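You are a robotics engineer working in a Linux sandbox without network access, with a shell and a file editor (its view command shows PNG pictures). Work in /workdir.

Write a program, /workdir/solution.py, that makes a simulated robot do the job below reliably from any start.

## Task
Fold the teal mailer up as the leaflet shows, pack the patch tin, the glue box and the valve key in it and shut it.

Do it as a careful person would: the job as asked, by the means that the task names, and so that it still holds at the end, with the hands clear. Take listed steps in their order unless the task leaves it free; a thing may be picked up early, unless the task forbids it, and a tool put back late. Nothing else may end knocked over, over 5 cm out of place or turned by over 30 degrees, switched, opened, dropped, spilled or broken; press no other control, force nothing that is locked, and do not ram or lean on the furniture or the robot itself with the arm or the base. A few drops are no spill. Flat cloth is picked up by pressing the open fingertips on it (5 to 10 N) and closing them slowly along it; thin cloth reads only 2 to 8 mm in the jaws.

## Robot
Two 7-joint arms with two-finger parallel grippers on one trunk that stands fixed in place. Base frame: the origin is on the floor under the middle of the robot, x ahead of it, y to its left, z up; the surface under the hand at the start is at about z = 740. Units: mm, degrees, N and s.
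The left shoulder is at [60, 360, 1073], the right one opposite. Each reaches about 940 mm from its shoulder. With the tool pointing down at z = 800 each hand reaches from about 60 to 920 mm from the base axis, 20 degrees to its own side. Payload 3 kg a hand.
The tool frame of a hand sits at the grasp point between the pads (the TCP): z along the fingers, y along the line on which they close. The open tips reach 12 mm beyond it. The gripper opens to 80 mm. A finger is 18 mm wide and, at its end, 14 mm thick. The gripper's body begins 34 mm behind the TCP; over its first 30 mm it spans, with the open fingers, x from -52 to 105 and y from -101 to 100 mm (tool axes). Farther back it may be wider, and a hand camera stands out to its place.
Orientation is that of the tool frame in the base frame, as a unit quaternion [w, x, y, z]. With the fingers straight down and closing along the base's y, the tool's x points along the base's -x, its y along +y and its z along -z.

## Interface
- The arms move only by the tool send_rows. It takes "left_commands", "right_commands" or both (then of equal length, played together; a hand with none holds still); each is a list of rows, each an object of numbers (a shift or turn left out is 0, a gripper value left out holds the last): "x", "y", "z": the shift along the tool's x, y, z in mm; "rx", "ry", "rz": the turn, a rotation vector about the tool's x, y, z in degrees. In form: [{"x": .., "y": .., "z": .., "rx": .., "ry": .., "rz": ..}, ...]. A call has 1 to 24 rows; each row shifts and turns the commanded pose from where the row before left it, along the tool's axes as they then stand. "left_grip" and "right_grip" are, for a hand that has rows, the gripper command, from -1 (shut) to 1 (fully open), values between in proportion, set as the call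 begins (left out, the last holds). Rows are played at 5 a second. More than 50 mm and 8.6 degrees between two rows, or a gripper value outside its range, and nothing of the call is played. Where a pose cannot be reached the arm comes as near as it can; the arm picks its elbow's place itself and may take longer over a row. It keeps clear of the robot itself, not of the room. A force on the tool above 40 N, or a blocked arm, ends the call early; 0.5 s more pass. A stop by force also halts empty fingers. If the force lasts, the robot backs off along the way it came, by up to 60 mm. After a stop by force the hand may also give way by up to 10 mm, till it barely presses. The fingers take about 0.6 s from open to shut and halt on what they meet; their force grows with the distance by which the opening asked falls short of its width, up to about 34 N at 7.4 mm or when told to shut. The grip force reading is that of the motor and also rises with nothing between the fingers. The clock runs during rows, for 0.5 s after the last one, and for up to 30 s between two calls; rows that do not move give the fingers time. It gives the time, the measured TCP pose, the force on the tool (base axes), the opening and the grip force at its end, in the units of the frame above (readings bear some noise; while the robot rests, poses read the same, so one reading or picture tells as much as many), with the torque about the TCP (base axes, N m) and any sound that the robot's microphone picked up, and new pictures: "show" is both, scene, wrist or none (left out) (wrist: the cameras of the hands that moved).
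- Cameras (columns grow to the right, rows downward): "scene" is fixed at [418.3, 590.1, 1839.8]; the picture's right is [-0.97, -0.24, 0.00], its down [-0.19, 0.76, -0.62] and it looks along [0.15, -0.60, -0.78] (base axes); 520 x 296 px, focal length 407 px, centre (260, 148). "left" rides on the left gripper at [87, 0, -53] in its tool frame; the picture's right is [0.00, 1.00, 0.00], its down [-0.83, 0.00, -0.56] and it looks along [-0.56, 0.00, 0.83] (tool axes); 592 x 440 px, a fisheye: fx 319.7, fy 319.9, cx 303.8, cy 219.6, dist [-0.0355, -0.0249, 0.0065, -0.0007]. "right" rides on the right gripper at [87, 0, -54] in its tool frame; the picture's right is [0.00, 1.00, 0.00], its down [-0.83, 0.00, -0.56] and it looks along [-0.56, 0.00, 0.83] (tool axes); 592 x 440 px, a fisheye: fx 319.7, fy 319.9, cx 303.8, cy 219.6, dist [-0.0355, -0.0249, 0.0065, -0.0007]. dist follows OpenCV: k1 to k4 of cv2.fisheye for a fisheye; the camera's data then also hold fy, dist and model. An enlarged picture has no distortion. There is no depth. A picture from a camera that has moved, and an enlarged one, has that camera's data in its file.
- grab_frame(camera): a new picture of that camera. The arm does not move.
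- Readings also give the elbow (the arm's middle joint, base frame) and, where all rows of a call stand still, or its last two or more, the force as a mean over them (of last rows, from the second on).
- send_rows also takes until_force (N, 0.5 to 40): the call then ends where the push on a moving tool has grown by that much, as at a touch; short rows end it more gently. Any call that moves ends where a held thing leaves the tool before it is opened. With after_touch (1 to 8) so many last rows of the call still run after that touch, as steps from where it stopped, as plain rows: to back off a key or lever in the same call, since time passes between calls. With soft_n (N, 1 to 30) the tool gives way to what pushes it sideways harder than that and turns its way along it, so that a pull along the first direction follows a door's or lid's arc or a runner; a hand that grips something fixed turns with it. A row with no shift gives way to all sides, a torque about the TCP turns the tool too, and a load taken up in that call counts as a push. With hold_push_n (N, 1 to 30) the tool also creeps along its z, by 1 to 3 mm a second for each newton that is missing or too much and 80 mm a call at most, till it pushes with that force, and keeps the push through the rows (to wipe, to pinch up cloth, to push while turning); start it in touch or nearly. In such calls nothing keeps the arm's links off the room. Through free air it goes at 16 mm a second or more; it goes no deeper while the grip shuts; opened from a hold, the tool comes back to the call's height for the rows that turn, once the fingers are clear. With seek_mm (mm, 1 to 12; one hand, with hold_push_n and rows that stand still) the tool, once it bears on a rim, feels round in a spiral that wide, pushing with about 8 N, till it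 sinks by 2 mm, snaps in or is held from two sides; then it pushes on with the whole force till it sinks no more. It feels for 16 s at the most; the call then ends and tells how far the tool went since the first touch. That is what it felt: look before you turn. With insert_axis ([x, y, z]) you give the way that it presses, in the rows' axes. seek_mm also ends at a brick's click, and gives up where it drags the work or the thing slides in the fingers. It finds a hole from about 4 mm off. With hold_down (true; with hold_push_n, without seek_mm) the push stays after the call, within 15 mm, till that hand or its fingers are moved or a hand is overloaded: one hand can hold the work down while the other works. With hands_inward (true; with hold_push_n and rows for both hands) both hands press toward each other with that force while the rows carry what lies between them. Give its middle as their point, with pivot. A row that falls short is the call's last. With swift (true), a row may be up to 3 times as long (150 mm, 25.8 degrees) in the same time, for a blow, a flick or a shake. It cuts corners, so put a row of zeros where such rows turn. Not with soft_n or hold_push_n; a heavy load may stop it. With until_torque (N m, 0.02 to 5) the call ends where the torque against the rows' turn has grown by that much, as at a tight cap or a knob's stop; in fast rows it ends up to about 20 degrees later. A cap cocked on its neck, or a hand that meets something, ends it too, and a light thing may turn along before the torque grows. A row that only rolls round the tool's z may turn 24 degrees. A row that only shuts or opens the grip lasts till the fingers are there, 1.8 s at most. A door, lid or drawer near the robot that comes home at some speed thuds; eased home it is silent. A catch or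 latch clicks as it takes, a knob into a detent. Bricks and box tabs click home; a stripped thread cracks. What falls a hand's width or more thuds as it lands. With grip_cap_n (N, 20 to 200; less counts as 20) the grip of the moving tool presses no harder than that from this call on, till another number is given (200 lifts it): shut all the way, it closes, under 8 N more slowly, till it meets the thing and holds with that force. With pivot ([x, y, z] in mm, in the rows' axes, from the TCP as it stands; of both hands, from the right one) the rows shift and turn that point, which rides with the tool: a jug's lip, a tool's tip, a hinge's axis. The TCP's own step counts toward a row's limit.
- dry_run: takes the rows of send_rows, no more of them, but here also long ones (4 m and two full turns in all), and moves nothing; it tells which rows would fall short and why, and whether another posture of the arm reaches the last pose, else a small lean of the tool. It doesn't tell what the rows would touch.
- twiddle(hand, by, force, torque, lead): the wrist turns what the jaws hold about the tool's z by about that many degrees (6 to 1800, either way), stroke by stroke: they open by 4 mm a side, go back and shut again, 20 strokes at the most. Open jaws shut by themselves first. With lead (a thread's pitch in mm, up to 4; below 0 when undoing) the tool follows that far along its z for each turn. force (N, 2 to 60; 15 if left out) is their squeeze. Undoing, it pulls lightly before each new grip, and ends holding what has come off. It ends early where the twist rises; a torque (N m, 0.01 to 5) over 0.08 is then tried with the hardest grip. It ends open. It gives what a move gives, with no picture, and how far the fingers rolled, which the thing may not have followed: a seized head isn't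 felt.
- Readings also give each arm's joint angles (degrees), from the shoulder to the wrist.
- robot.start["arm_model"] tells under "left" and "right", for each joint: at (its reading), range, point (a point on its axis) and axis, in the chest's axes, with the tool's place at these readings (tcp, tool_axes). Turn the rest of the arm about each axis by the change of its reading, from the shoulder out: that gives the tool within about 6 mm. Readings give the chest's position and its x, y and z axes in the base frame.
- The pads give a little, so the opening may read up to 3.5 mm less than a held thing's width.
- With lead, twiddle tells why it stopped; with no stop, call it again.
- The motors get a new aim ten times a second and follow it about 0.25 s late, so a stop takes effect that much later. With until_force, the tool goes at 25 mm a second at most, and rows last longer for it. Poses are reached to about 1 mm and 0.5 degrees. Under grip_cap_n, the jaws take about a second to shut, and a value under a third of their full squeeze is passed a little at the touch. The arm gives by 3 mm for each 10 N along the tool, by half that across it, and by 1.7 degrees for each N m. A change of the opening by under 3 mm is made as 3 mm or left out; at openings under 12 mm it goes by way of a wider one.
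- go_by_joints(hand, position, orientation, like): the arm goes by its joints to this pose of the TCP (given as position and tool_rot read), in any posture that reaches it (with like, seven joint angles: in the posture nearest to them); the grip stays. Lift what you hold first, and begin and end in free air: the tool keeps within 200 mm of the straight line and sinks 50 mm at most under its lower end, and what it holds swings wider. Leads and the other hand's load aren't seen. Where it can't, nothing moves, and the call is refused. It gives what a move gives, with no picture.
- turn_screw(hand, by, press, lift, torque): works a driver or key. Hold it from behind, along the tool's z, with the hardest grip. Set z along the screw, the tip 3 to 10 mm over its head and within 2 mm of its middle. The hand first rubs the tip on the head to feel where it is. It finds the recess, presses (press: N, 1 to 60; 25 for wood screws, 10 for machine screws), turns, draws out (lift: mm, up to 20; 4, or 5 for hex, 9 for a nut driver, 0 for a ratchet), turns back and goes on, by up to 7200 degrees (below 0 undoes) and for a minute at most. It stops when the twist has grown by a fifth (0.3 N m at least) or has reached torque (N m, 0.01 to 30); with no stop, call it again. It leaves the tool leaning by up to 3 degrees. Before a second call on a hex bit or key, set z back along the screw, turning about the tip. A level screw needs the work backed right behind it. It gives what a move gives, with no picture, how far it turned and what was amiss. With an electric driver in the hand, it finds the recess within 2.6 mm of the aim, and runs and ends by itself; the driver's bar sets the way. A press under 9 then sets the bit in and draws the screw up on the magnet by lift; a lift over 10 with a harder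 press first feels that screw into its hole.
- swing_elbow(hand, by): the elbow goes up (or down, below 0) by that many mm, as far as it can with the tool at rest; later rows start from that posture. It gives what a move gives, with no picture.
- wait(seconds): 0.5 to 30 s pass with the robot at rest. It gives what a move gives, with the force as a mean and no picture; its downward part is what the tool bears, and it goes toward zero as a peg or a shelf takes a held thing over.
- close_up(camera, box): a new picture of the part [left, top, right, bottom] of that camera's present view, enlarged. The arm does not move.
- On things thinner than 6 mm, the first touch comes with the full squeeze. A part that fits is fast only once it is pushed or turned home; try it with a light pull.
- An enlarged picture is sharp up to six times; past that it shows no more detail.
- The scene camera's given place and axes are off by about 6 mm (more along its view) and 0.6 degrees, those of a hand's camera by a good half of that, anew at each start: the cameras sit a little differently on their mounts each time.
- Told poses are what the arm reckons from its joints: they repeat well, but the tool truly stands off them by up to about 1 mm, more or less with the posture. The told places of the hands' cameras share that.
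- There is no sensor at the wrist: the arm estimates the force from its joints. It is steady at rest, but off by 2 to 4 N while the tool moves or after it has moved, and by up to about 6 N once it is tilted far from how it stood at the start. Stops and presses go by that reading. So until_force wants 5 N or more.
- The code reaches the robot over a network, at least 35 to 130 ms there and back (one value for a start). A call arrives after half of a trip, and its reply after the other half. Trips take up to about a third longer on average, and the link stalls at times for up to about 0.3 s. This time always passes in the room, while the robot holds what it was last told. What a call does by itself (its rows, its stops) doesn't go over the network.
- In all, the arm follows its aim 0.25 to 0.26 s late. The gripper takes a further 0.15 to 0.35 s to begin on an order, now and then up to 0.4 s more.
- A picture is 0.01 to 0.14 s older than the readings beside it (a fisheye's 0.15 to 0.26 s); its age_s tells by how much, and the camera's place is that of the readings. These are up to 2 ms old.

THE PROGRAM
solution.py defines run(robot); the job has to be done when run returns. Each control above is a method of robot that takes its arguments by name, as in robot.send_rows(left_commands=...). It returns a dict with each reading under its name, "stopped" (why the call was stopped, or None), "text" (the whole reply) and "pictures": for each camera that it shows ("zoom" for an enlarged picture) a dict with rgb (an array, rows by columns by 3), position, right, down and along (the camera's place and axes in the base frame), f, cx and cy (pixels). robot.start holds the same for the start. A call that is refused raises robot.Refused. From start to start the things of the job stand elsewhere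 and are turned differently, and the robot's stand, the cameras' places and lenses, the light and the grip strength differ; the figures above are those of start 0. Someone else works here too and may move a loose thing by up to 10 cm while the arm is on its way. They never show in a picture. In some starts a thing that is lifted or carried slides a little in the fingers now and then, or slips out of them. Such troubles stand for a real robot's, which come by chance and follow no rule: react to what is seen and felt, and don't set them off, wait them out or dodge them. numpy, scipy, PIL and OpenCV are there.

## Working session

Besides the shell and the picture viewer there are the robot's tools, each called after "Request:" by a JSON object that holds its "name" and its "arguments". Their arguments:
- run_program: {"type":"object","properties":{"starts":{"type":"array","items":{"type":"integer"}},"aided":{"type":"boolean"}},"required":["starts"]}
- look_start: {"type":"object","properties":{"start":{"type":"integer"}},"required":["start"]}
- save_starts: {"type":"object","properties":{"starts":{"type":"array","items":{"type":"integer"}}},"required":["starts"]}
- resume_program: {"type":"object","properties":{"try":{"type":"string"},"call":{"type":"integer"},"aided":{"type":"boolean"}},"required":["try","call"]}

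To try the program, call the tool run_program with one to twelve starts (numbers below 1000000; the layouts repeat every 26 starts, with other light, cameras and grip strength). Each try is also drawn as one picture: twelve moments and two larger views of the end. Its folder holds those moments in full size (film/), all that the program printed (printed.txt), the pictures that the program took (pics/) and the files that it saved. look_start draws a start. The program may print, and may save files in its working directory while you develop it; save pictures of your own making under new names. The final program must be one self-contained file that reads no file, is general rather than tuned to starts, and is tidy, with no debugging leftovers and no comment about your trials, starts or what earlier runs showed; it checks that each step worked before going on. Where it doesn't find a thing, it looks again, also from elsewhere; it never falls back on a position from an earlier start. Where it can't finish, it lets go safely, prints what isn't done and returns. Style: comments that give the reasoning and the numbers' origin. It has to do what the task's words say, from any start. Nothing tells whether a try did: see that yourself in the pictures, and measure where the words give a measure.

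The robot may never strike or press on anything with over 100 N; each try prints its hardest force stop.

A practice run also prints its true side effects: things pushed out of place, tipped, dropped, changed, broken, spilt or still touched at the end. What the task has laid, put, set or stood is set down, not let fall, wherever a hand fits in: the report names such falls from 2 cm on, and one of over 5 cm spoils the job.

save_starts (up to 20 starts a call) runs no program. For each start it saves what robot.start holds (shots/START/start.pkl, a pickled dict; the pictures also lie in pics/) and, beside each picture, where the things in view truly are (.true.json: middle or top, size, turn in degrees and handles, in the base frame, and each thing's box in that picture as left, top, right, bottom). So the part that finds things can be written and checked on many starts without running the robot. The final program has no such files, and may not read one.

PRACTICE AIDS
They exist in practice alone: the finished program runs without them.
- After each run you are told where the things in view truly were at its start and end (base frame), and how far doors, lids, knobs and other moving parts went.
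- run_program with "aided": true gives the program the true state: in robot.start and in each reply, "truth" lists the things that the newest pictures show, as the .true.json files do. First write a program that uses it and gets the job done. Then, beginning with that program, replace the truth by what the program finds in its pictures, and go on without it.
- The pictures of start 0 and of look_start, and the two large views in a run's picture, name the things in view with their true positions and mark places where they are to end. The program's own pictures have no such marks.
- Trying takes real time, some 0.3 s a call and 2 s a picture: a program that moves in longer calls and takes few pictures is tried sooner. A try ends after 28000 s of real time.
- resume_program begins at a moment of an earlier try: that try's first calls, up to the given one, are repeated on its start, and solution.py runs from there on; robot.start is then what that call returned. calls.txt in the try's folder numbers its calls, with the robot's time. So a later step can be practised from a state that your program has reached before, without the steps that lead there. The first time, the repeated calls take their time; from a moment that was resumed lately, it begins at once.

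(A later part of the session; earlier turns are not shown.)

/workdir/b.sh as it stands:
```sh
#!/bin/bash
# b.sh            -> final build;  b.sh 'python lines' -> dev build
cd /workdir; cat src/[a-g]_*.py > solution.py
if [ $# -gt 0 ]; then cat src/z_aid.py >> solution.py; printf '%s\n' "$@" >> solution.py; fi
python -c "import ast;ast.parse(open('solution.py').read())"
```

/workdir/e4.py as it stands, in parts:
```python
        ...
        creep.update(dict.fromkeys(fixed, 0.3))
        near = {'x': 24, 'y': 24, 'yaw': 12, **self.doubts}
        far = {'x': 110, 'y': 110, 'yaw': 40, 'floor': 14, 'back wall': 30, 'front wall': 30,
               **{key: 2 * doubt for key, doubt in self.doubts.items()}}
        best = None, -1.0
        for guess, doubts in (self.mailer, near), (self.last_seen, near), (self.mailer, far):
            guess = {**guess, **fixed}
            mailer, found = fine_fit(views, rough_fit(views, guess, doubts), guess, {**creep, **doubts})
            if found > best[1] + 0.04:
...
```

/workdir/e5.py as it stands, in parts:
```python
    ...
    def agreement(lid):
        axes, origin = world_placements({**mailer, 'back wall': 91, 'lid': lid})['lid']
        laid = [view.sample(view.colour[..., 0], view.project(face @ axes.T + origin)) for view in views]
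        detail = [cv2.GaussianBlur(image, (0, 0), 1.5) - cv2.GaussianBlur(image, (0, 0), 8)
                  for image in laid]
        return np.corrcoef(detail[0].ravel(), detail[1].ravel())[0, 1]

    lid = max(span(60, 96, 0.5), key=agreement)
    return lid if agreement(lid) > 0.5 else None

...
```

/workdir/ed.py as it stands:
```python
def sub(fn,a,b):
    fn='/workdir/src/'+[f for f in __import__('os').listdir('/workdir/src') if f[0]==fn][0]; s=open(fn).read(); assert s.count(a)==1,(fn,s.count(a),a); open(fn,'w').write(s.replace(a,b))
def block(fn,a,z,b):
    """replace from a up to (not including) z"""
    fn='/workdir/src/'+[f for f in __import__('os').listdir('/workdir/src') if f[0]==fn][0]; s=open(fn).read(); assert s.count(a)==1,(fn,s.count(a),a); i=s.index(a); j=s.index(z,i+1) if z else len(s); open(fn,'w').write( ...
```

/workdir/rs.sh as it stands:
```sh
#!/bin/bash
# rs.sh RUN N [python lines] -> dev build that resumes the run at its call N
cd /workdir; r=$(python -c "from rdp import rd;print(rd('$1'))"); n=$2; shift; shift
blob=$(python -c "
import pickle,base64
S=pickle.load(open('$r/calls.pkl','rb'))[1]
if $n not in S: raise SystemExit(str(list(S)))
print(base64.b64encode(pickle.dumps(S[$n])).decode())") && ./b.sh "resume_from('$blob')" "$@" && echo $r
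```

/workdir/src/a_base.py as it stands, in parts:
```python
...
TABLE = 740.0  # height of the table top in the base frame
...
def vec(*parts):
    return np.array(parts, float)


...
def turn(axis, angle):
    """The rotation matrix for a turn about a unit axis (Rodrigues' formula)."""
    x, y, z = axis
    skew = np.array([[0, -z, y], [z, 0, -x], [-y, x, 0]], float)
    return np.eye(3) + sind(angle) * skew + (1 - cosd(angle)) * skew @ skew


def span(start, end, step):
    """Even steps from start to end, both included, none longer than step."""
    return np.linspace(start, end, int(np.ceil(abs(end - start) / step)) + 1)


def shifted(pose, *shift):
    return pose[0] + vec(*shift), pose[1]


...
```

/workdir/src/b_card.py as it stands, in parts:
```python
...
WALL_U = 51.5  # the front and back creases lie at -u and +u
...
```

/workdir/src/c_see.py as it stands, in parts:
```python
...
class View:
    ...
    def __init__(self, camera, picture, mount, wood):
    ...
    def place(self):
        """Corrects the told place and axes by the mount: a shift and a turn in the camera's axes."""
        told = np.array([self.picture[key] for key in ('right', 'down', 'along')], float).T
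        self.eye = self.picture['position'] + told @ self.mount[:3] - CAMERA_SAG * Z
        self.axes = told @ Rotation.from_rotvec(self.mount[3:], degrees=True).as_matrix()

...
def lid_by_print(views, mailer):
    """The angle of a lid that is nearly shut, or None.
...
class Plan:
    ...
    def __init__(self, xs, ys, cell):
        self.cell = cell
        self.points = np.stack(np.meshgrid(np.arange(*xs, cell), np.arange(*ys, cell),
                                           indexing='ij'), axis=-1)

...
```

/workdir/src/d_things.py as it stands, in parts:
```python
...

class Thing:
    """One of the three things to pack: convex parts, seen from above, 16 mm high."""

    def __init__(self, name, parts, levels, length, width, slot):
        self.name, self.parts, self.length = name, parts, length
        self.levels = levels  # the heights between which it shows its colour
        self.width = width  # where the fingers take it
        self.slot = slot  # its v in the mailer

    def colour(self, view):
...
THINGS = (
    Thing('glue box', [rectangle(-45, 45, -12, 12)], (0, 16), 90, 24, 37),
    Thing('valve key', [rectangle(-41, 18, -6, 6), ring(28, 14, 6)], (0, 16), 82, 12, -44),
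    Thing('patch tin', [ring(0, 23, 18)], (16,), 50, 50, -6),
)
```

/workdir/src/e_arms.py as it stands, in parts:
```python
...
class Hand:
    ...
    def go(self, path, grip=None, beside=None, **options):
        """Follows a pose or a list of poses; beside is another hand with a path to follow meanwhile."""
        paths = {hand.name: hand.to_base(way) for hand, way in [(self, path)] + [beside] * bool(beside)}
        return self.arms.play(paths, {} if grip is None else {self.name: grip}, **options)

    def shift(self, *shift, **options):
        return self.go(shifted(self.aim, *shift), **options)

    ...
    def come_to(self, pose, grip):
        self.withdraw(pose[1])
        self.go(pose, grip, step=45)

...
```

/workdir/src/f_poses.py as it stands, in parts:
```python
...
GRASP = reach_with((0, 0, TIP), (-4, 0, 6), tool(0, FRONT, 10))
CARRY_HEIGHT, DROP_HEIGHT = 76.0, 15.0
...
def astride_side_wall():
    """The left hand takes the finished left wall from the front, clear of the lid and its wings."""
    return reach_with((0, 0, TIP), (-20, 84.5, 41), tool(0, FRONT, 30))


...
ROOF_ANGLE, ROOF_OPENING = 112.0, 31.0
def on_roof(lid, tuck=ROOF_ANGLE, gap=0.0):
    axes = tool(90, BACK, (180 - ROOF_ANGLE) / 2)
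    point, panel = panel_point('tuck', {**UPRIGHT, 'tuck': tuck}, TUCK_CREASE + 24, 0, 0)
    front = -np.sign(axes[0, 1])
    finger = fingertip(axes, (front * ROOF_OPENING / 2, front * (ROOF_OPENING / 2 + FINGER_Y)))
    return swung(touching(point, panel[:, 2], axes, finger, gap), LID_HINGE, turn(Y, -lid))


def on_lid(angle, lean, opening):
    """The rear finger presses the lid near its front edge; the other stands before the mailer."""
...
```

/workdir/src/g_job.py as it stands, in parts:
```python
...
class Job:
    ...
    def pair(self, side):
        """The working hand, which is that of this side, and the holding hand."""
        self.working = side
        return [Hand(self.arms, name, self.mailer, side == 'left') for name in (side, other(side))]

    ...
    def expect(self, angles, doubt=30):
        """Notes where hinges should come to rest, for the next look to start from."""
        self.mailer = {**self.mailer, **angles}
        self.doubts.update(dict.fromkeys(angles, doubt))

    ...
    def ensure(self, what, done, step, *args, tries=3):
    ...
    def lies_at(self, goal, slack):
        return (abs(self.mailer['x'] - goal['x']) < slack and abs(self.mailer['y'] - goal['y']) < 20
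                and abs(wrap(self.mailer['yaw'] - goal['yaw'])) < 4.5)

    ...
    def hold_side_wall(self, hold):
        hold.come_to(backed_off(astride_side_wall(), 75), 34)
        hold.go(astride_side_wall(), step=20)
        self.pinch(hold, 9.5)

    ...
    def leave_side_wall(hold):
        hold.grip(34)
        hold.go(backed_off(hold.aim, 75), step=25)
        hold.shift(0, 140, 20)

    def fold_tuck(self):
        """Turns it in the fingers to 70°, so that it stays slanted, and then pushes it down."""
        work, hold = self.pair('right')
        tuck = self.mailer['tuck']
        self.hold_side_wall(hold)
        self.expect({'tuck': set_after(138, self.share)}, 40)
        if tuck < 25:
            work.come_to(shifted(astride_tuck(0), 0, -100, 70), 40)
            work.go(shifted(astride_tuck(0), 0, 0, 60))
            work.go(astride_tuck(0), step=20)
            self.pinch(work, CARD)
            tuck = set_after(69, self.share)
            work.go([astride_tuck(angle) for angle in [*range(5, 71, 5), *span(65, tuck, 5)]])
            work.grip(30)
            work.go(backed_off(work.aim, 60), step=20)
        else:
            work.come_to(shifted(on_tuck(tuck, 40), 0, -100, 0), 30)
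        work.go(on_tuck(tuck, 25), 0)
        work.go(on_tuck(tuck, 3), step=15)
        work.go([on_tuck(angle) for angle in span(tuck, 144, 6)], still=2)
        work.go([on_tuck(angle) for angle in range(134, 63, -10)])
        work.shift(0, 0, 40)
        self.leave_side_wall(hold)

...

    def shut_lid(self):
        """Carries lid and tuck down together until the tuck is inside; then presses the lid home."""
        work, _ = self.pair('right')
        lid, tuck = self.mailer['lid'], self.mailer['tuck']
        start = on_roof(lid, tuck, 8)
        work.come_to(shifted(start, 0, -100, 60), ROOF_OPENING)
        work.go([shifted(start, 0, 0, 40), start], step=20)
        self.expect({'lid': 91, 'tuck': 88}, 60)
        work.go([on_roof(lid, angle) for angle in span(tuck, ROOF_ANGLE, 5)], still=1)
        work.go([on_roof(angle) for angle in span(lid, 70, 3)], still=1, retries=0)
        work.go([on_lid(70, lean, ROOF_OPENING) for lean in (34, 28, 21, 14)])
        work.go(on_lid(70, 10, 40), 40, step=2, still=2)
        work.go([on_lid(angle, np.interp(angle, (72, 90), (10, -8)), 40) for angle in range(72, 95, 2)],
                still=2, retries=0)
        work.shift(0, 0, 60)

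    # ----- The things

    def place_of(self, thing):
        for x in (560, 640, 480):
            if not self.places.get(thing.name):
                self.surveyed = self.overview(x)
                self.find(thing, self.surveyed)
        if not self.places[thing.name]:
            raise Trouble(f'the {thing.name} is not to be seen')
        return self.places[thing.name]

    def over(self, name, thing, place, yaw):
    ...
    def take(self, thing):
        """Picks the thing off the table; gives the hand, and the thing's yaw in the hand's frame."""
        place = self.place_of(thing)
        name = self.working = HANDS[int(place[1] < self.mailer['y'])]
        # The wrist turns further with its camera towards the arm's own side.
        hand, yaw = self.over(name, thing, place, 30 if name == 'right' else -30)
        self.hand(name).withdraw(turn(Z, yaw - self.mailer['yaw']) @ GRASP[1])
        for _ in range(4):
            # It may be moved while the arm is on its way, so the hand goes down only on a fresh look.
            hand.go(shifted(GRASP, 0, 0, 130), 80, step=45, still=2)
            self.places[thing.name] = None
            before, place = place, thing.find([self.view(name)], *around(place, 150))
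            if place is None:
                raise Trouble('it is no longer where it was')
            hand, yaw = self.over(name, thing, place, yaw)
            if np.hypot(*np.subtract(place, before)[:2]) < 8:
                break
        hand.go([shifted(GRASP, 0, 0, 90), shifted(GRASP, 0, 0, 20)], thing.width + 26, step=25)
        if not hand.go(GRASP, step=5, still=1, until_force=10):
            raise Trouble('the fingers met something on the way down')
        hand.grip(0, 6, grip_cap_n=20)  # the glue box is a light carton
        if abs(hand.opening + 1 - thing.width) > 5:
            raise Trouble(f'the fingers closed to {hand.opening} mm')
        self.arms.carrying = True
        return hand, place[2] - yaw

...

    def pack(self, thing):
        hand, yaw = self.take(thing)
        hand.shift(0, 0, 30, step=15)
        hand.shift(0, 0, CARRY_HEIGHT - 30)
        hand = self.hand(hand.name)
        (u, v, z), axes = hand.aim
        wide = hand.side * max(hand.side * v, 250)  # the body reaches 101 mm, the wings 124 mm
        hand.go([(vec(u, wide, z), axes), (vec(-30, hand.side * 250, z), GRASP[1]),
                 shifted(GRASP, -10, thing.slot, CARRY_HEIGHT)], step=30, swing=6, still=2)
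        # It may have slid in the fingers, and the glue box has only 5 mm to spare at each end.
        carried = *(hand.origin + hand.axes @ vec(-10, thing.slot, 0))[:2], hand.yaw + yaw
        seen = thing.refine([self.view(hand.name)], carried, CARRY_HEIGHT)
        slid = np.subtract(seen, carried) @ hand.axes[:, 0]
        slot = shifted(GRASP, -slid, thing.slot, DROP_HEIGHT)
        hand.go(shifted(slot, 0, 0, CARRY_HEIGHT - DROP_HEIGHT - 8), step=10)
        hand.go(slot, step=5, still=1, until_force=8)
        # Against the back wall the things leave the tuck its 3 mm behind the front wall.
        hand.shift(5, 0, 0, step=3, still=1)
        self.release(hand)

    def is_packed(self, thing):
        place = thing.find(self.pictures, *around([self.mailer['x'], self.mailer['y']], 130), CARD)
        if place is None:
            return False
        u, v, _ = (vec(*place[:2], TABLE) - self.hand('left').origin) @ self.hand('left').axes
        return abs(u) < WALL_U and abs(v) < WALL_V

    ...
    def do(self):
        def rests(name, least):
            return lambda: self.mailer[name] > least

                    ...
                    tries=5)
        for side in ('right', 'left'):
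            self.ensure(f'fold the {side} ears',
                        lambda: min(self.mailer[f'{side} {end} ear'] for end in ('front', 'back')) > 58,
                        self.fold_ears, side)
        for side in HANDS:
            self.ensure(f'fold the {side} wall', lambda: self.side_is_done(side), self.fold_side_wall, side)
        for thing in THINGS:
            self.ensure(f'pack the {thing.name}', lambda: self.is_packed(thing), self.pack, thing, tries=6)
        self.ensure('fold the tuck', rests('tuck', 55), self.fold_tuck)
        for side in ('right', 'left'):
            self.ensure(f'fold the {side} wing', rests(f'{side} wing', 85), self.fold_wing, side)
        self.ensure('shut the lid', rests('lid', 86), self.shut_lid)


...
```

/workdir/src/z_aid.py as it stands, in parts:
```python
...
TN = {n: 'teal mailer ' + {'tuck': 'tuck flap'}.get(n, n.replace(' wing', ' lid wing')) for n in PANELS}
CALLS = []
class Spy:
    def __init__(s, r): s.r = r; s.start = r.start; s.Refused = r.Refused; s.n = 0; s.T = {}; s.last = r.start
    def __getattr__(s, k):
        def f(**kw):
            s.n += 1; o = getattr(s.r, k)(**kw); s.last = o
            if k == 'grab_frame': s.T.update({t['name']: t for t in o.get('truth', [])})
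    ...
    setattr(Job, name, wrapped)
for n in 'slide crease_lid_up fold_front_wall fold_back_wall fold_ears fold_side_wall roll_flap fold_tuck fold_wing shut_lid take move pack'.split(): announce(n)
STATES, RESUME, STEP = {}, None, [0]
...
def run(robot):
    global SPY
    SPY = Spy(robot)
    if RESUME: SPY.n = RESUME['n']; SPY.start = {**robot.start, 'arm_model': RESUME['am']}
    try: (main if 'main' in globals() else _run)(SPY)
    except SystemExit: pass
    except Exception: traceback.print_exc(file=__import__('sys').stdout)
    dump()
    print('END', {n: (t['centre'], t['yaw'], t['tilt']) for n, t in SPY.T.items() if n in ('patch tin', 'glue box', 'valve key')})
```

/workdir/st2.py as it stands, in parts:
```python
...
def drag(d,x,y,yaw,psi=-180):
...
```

```bash
cd /workdir && cat > e6.py <<'EOF'
from ed import *
sub('c',"return lid if agreement(lid) > 0.5 else None","return lid if agreement(lid) > 0.75 else None")
sub('g',"""        best = None, -1.0
        for guess, doubts in (self.mailer, near), (self.last_seen, near), (self.mailer, far):
""","""        best = None, -1.0
        for guess, doubts in ((self.mailer, near), (self.mailer, place), (self.last_seen, near),
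                              (self.mailer, far)):
""")
sub('g',"""        near = {'x': 24, 'y': 24, 'yaw': 12, **self.doubts}
""","""        place = {'x': 24, 'y': 24, 'yaw': 12}
        near = {**place, **self.doubts}
""")
block('g',"    def shut_lid(self):","    # ----- The things",'''    def shut_lid(self):
        """Carries lid and tuck down together until the tuck is inside; then presses the lid home."""
        work, _ = self.pair('right')
        lid, tuck = self.mailer['lid'], self.mailer['tuck']
        self.expect({'lid': 91, 'tuck': 88}, 60)
        if lid < 66:
            start = on_roof(lid, tuck, 8)
            work.come_to(shifted(start, 0, -100, 60), ROOF_OPENING)
            work.go([shifted(start, 0, 0, 40), start], step=20)
            work.go([on_roof(lid, angle) for angle in span(tuck, ROOF_ANGLE, 5)], still=1)
            work.go([on_roof(angle) for angle in span(lid, 70, 3)], still=1, retries=0)
            work.go([on_lid(70, lean, ROOF_OPENING) for lean in (34, 28, 21, 14)])
        else:
            work.come_to(shifted(on_lid(70, 10, 40), 0, 0, 60), 40)
        work.go(on_lid(70, 10, 40), 40, step=2 if lid < 66 else 10, still=2)
        work.go([on_lid(angle, np.interp(angle, (72, 90), (10, -8)), 40) for angle in range(72, 95, 2)],
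                still=2, retries=0)
        work.shift(0, 0, 60)

    def is_shut(self):
        """A lid can only rest this low with its tuck and wings inside."""
        lid = lid_by_print(self.pictures, self.mailer)
        if lid is not None:
            self.mailer = {**self.mailer, 'lid': lid}
        return lid is not None and lid >= 90

''')
sub('g',"self.ensure('shut the lid', rests('lid', 86), self.shut_lid)","self.ensure('shut the lid', self.is_shut, self.shut_lid)")
sub('g',"""    def fold_tuck(self):""",'''    def drag(self, goal):
        """Draws the tray over the table by the side wall that leads the way."""
        side = 'right' if goal['y'] > self.mailer['y'] else 'left'
        self.hold_side_wall(self.pair(side)[1])
        self.mailer = {**self.mailer, **goal}
        _, hold = self.pair(side)
        hold.go(astride_side_wall(), step=12, swing=3, still=1)
        self.leave_side_wall(hold)

    def fold_tuck(self):''')
sub('g',"""    def pack(self, thing):
        hand, yaw = self.take(thing)
""","""    def in_mailer_frame(self, place):
        return (vec(*place[:2], 0) - vec(self.mailer['x'], self.mailer['y'], 0)) @ turn(Z, self.mailer['yaw'])

    def pack(self, thing):
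        u, v, _ = self.in_mailer_frame(self.place_of(thing))
        # If it has fallen beside the mailer, the hand, 105 mm round, would meet a wall or a wing.
        if np.hypot(max(abs(u) - WALL_U, 0), max(abs(v) - 125, 0)) < 110:
            self.drag({'y': self.mailer['y'] + v - np.copysign(245, v)})
            return
        hand, yaw = self.take(thing)
""")
block('g',"        u, v, _ = (vec(*place[:2], TABLE) - self.hand('left').origin)","        return abs(u) < WALL_U","        u, v, _ = self.in_mailer_frame(place)\n")
sub('g',"shifted(GRASP, -10, thing.slot, CARRY_HEIGHT)]","shifted(GRASP, -4, thing.slot, CARRY_HEIGHT)]")
sub('g',"vec(-10, thing.slot, 0))[:2]","vec(-4, thing.slot, 0))[:2]")
sub('g',"self.pack, thing, tries=6)\n","self.pack, thing, tries=8)\n        self.ensure('draw the mailer back', lambda: self.lies_at(further_in, 25), self.drag, further_in)\n")
sub('z',"shut_lid take move pack'","shut_lid take move pack drag'")
EOF
python e6.py; ./rs.sh 65.7 0
```

```text
[31, 51, 69, 93, 139, 161, 185, 214, 230, 266, 302, 342, 382, 405]
```

```bash
cd /workdir && ./rs.sh 65.7 405
```

```text
/workdir/runs/065_start7
```

Request:
{"name": "resume_program", "arguments": {"try": "065_start7", "call": 405, "aided": true}}

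```text
start 7: the program ran to its end; ended at 1278 s after 232 calls; force stops 0; side effects: none; picture: runs/066_start7/film.png
truly, at the start (base frame, mm): teal mailer middle [580.0, -29.0, 742.0], turned -91.0 degrees; patch tin middle [483.0, 162.0, 748.0], turned 170.0 degrees; teal mailer inside top [584.0, -29.0, 743.0], turned -91.0 degrees; glue box middle [481.0, -317.0, 748.0], turned 36.0 degrees; valve key middle [596.0, -383.0, 748.0], turned -120.0 degrees; teal mailer left front ear middle [503.0, 80.0, 742.0], turned to 0.0 degrees (shut 90.0, open 0.0); teal mailer left outer wall middle [582.0, 88.0, 742.0], turned to 0.0 degrees (shut 90.0, open 0.0); teal mailer left wall top middle [583.0, 121.0, 742.0], turned to -0.0 degrees (shut 90.0, open 0.0); teal mailer left inner wall middle [584.0, 152.0, 742.0], turned to -0.0 degrees (shut 90.0, open 0.0); teal mailer front wall middle [500.0, -27.0, 742.0], turned to -0.0 degrees (shut 90.0, open 0.0); teal mailer left back ear middle [661.0, 77.0, 741.0], turned to 0.0 degrees (shut 90.0, open 0.0); teal mailer right inner wall middle [576.0, -210.0, 742.0], turned to -0.0 degrees (shut 90.0, open 0.0); teal mailer back wall middle [661.0, -31.0, 741.0], turned to -0.0 degrees (shut 90.0, open 0.0); teal mailer right wall top middle [577.0, -179.0, 742.0], turned to -0.0 degrees (shut 90.0, open 0.0); teal mailer left lid wing middle [742.0, 66.0, 741.0], turned to 0.0 degrees (shut 90.0, open 0.0); teal mailer right outer wall middle [577.0, -147.0, 742.0], turned to 0.0 degrees (shut 90.0, open 0.0)
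truly, at the end (base frame, mm): teal mailer left wall top middle [567.0, 82.0, 800.0], turned to 83.0 degrees (shut 90.0, open 0.0); teal mailer right wall top middle [572.0, -89.0, 800.0], turned to 84.2 degrees (shut 90.0, open 0.0); teal mailer left outer wall middle [567.0, 85.0, 771.0], turned to 89.6 degrees (shut 90.0, open 0.0); teal mailer right outer wall middle [572.0, -92.0, 771.0], turned to 89.5 degrees (shut 90.0, open 0.0); teal mailer left inner wall middle [567.0, 78.0, 772.0], turned to 96.2 degrees (shut 90.0, open 0.0); teal mailer right inner wall middle [572.0, -85.0, 772.0], turned to 95.0 degrees (shut 90.0, open 0.0); teal mailer left lid wing middle [568.0, 70.0, 776.0], turned to 98.5 degrees (shut 90.0, open 0.0); teal mailer lid middle [570.0, -3.0, 797.0], turned to 91.3 degrees (shut 90.0, open 0.0); teal mailer front wall middle [517.0, -5.0, 770.0], turned to 89.1 degrees (shut 90.0, open 0.0); teal mailer tuck flap middle [521.0, -5.0, 769.0], turned to 88.2 degrees (shut 90.0, open 0.0); teal mailer back wall middle [620.0, -2.0, 771.0], turned to 91.3 degrees (shut 90.0, open 0.0)
truly, parts that move: teal mailer left front ear turns from 90 (shut) to 0 (open) degrees: 0 at the start, -52.1 to 172 on the way, 89.4 at the end; teal mailer left outer wall turns from 90 (shut) to 0 (open) degrees: 0 at the start, 0 to 90.4 on the way, 89.6 at the end; teal mailer left wall top turns from 90 (shut) to 0 (open) degrees: -0 at the start, -0.1 to 95.6 on the way, 83 at the end; teal mailer left inner wall turns from 90 (shut) to 0 (open) degrees: -0 at the start, -0 to 110.4 on the way, 96.2 at the end; teal mailer front wall turns from 90 (shut) to 0 (open) degrees: -0 at the start, -0 to 152.9 on the way, 89.1 at the end; teal mailer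 left back ear turns from 90 (shut) to 0 (open) degrees: 0 at the start, -5.4 to 90 on the way, 89.5 at the end; teal mailer right inner wall turns from 90 (shut) to 0 (open) degrees: -0 at the start, -0 to 110.5 on the way, 95 at the end; teal mailer back wall turns from 90 (shut) to 0 (open) degrees: -0 at the start, -0 to 91.3 on the way, 91.3 at the end
  L0 valve key None 
@ pack valve key n405 814s
@ take valve key n405 814s
  L1 valve key [ 654.3 -424.9   60. ] err [0.3 0.1 0. ]
  ! 414 pack:1624 stopped in row 18 (right hand): the held thing left the tool
pack the valve key: stopped in row 18 (right hand): the held thing left the tool; the commanded pose is now the measured one
  L2 n423 q0.86 (569,3,2) err [ 0.2 -0.8  0.1] 
  L3 valve key [ 559.7 -101.3   -4. ] err [-1.3 -0.3  2. ]
@ pack valve key n423 844s
  L4 valve key [ 561.9 -101.    -3.5] err [0.9 0.  2.5]
@ drag  n434 856s
  L5 n451 q0.82 (569,144,2) err [ 0.3 -1.   0.1] 
  L6 valve key None 
@ pack valve key n451 890s
@ take valve key n451 890s
  L7 valve key [ 560.8 -101.   355. ] err [-0.2  0.   0. ]
  L8 held valve key slid [-1.   0.5  1. ] (array([1. , 0.2, 0. ]), 0)
  L9 n474 q0.83 (569,141,2) err [ 0.4 -0.8  0.2] 
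  L10 valve key [580.1  96.6   2. ] err [ 2.1 -0.4  0. ]
  L11 patch tin None 
@ pack patch tin n474 930s
@ take patch tin n474 930s
  L12 patch tin [458.5 389.5   0. ] err [-0.5 -0.5  0. ]
  ! 483 pack:1624 stopped in row 7 (left hand): the held thing left the tool
pack the patch tin: stopped in row 7 (left hand): the held thing left the tool; the commanded pose is now the measured one
  L13 n492 q0.84 (569,141,2) err [ 0.5 -0.9  0.2] 
  L14 patch tin None 
@ pack patch tin n492 960s
  L15 patch tin [505. 392.   0.] err [ 0. -1. -0.]
@ take patch tin n503 975s
  L16 patch tin [504.  392.5   0. ] err [-1.  -0.5 -0. ]
  L17 held patch tin slid [-1.4  0.3  0. ] (array([0.5, 0.6, 0. ]), 0)
  L18 n528 q0.84 (569,141,2) err [ 0.3 -0.7  0.2] 
  L19 patch tin [577.5 133.8   0. ] err [ 0.5 -2.2 -0. ]
@ drag  n528 1019s
  L20 n544 q0.75 (579,1,0) err [ 0.4 -1.1  0.1] 
@ fold_tuck  n544 1052s
  L21 n572 q0.78 (579,-1,1) err [ 0.5 -1.  -0.1] tuck=72(+2)
@ fold_wing right n572 1108s
  L22 n596 q0.76 (579,-3,1) err [ 0.7 -0.8  0.3] rw=98(+0)
@ fold_wing left n596 1177s
  L23 n620 q0.76 (579,-3,1) err [ 0.5 -1.   0.1] lw=99(+1)
@ shut_lid  n620 1244s
  L24 n637 q0.59 (569,-3,2) err [ 0.  -1.   0.1] lid=91(-7) tuck~95
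The mailer is folded, packed and shut.
END {'patch tin': ([578.0, -12.0, 751.0], -131.0, 0), 'glue box': ([572.0, 33.0, 751.0], 2.0, 0), 'valve key': ([577.0, -52.0, 751.0], -179.0, 0)}
```

```bash
cd /workdir && cat > e7.py <<'EOF'
from ed import *
sub('z',"CALLS = []\n","""CALLS = []
_print, _log = print, open('log.txt', 'w')
def print(*a, **k):
    _print(*a, file=_log, flush=True); t = ' '.join(map(str, a))
    if not t.startswith(('  L', '@', '  !', 'END')): _print(f'n{SPY.n}', t[:110])
""")
sub('z',"traceback.print_exc(file=__import__('sys').stdout)","[print(l) for l in traceback.format_exc().split('\\n')[-8:]]")
sub('d',"""    def __init__(self, name, parts, levels, length, width, slot):""","""    def __init__(self, name, parts, levels, length, width, slot):""")
sub('g',"""        if abs(hand.opening + 1 - thing.width) > 5:
""","""        # After a fall it may lie on its side.
        if min(abs(hand.opening + 1 - width) for width in (thing.width, HEIGHT)) > 5:
""")
sub('d',"class Thing:","HEIGHT = 16.0  # of all three things\n\n\nclass Thing:")
sub('d',"convex parts, seen from above, 16 mm high.","convex parts, as seen from above.")
sub('d',"(0, 16), 90","(0, HEIGHT), 90"); sub('d',"(0, 16), 82","(0, HEIGHT), 82"); sub('d',"(16,), 50","(HEIGHT,), 50")
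EOF
python e7.py; ./b.sh 'USE_TRUTH=False'; cat last.sh rdp.py; cat > sm.sh <<'EOF'
#!/bin/bash
# sm.sh RUNNO -> summary of the logs
cd /workdir; for d in runs/$(printf %03d $1)_*; do echo "== $d"; python - $d <<'PY'
import sys,re
L=open(sys.argv[1]+'/log.txt').read().split('\n'); mx=0; ev=[]; vals=[]
for l in L:
    m=re.search(r'n\d+ q.*err \[(.*?)\](.*)',l)
    if m:
        e=[abs(float(x)) for x in m[1].split()]; mx=max(mx,e[0],e[1])
        vals+=[v for v in m[2].split() if v.split('=')[0].split('~')[0] in('F','B','rbe','lbe','rw','lw','lid','tuck','tip')]
    if l.startswith('  !') and 'click' not in l and 'as much' not in l: ev.append(l.split()[1]+':'+l.split()[2].split(':')[0]+':'+('40N' if '40 N' in l else 'left' if 'held thing' in l else l.split('(')[-1][:60]))
print(' maxerr',mx,' '.join(vals)); print(' steps',' '.join(l.split()[1][:9] for l in L if l.startswith('@') and l.split()[1] in('slide','move','pack','drag','settle')),'|',*ev); print(' ',[l for l in L if l.startswith('END')])
PY
done
EOF
chmod +x sm.sh
```

```text
#!/bin/bash
d=$(ls -d /workdir/runs/* | tail -1); echo $d; cat $d/printed.txt
import glob
def rd(run):
    r,_,s=str(run).partition('.')
    return glob.glob(f'/workdir/runs/{int(r):03d}_start{s or "*"}')[0]
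```

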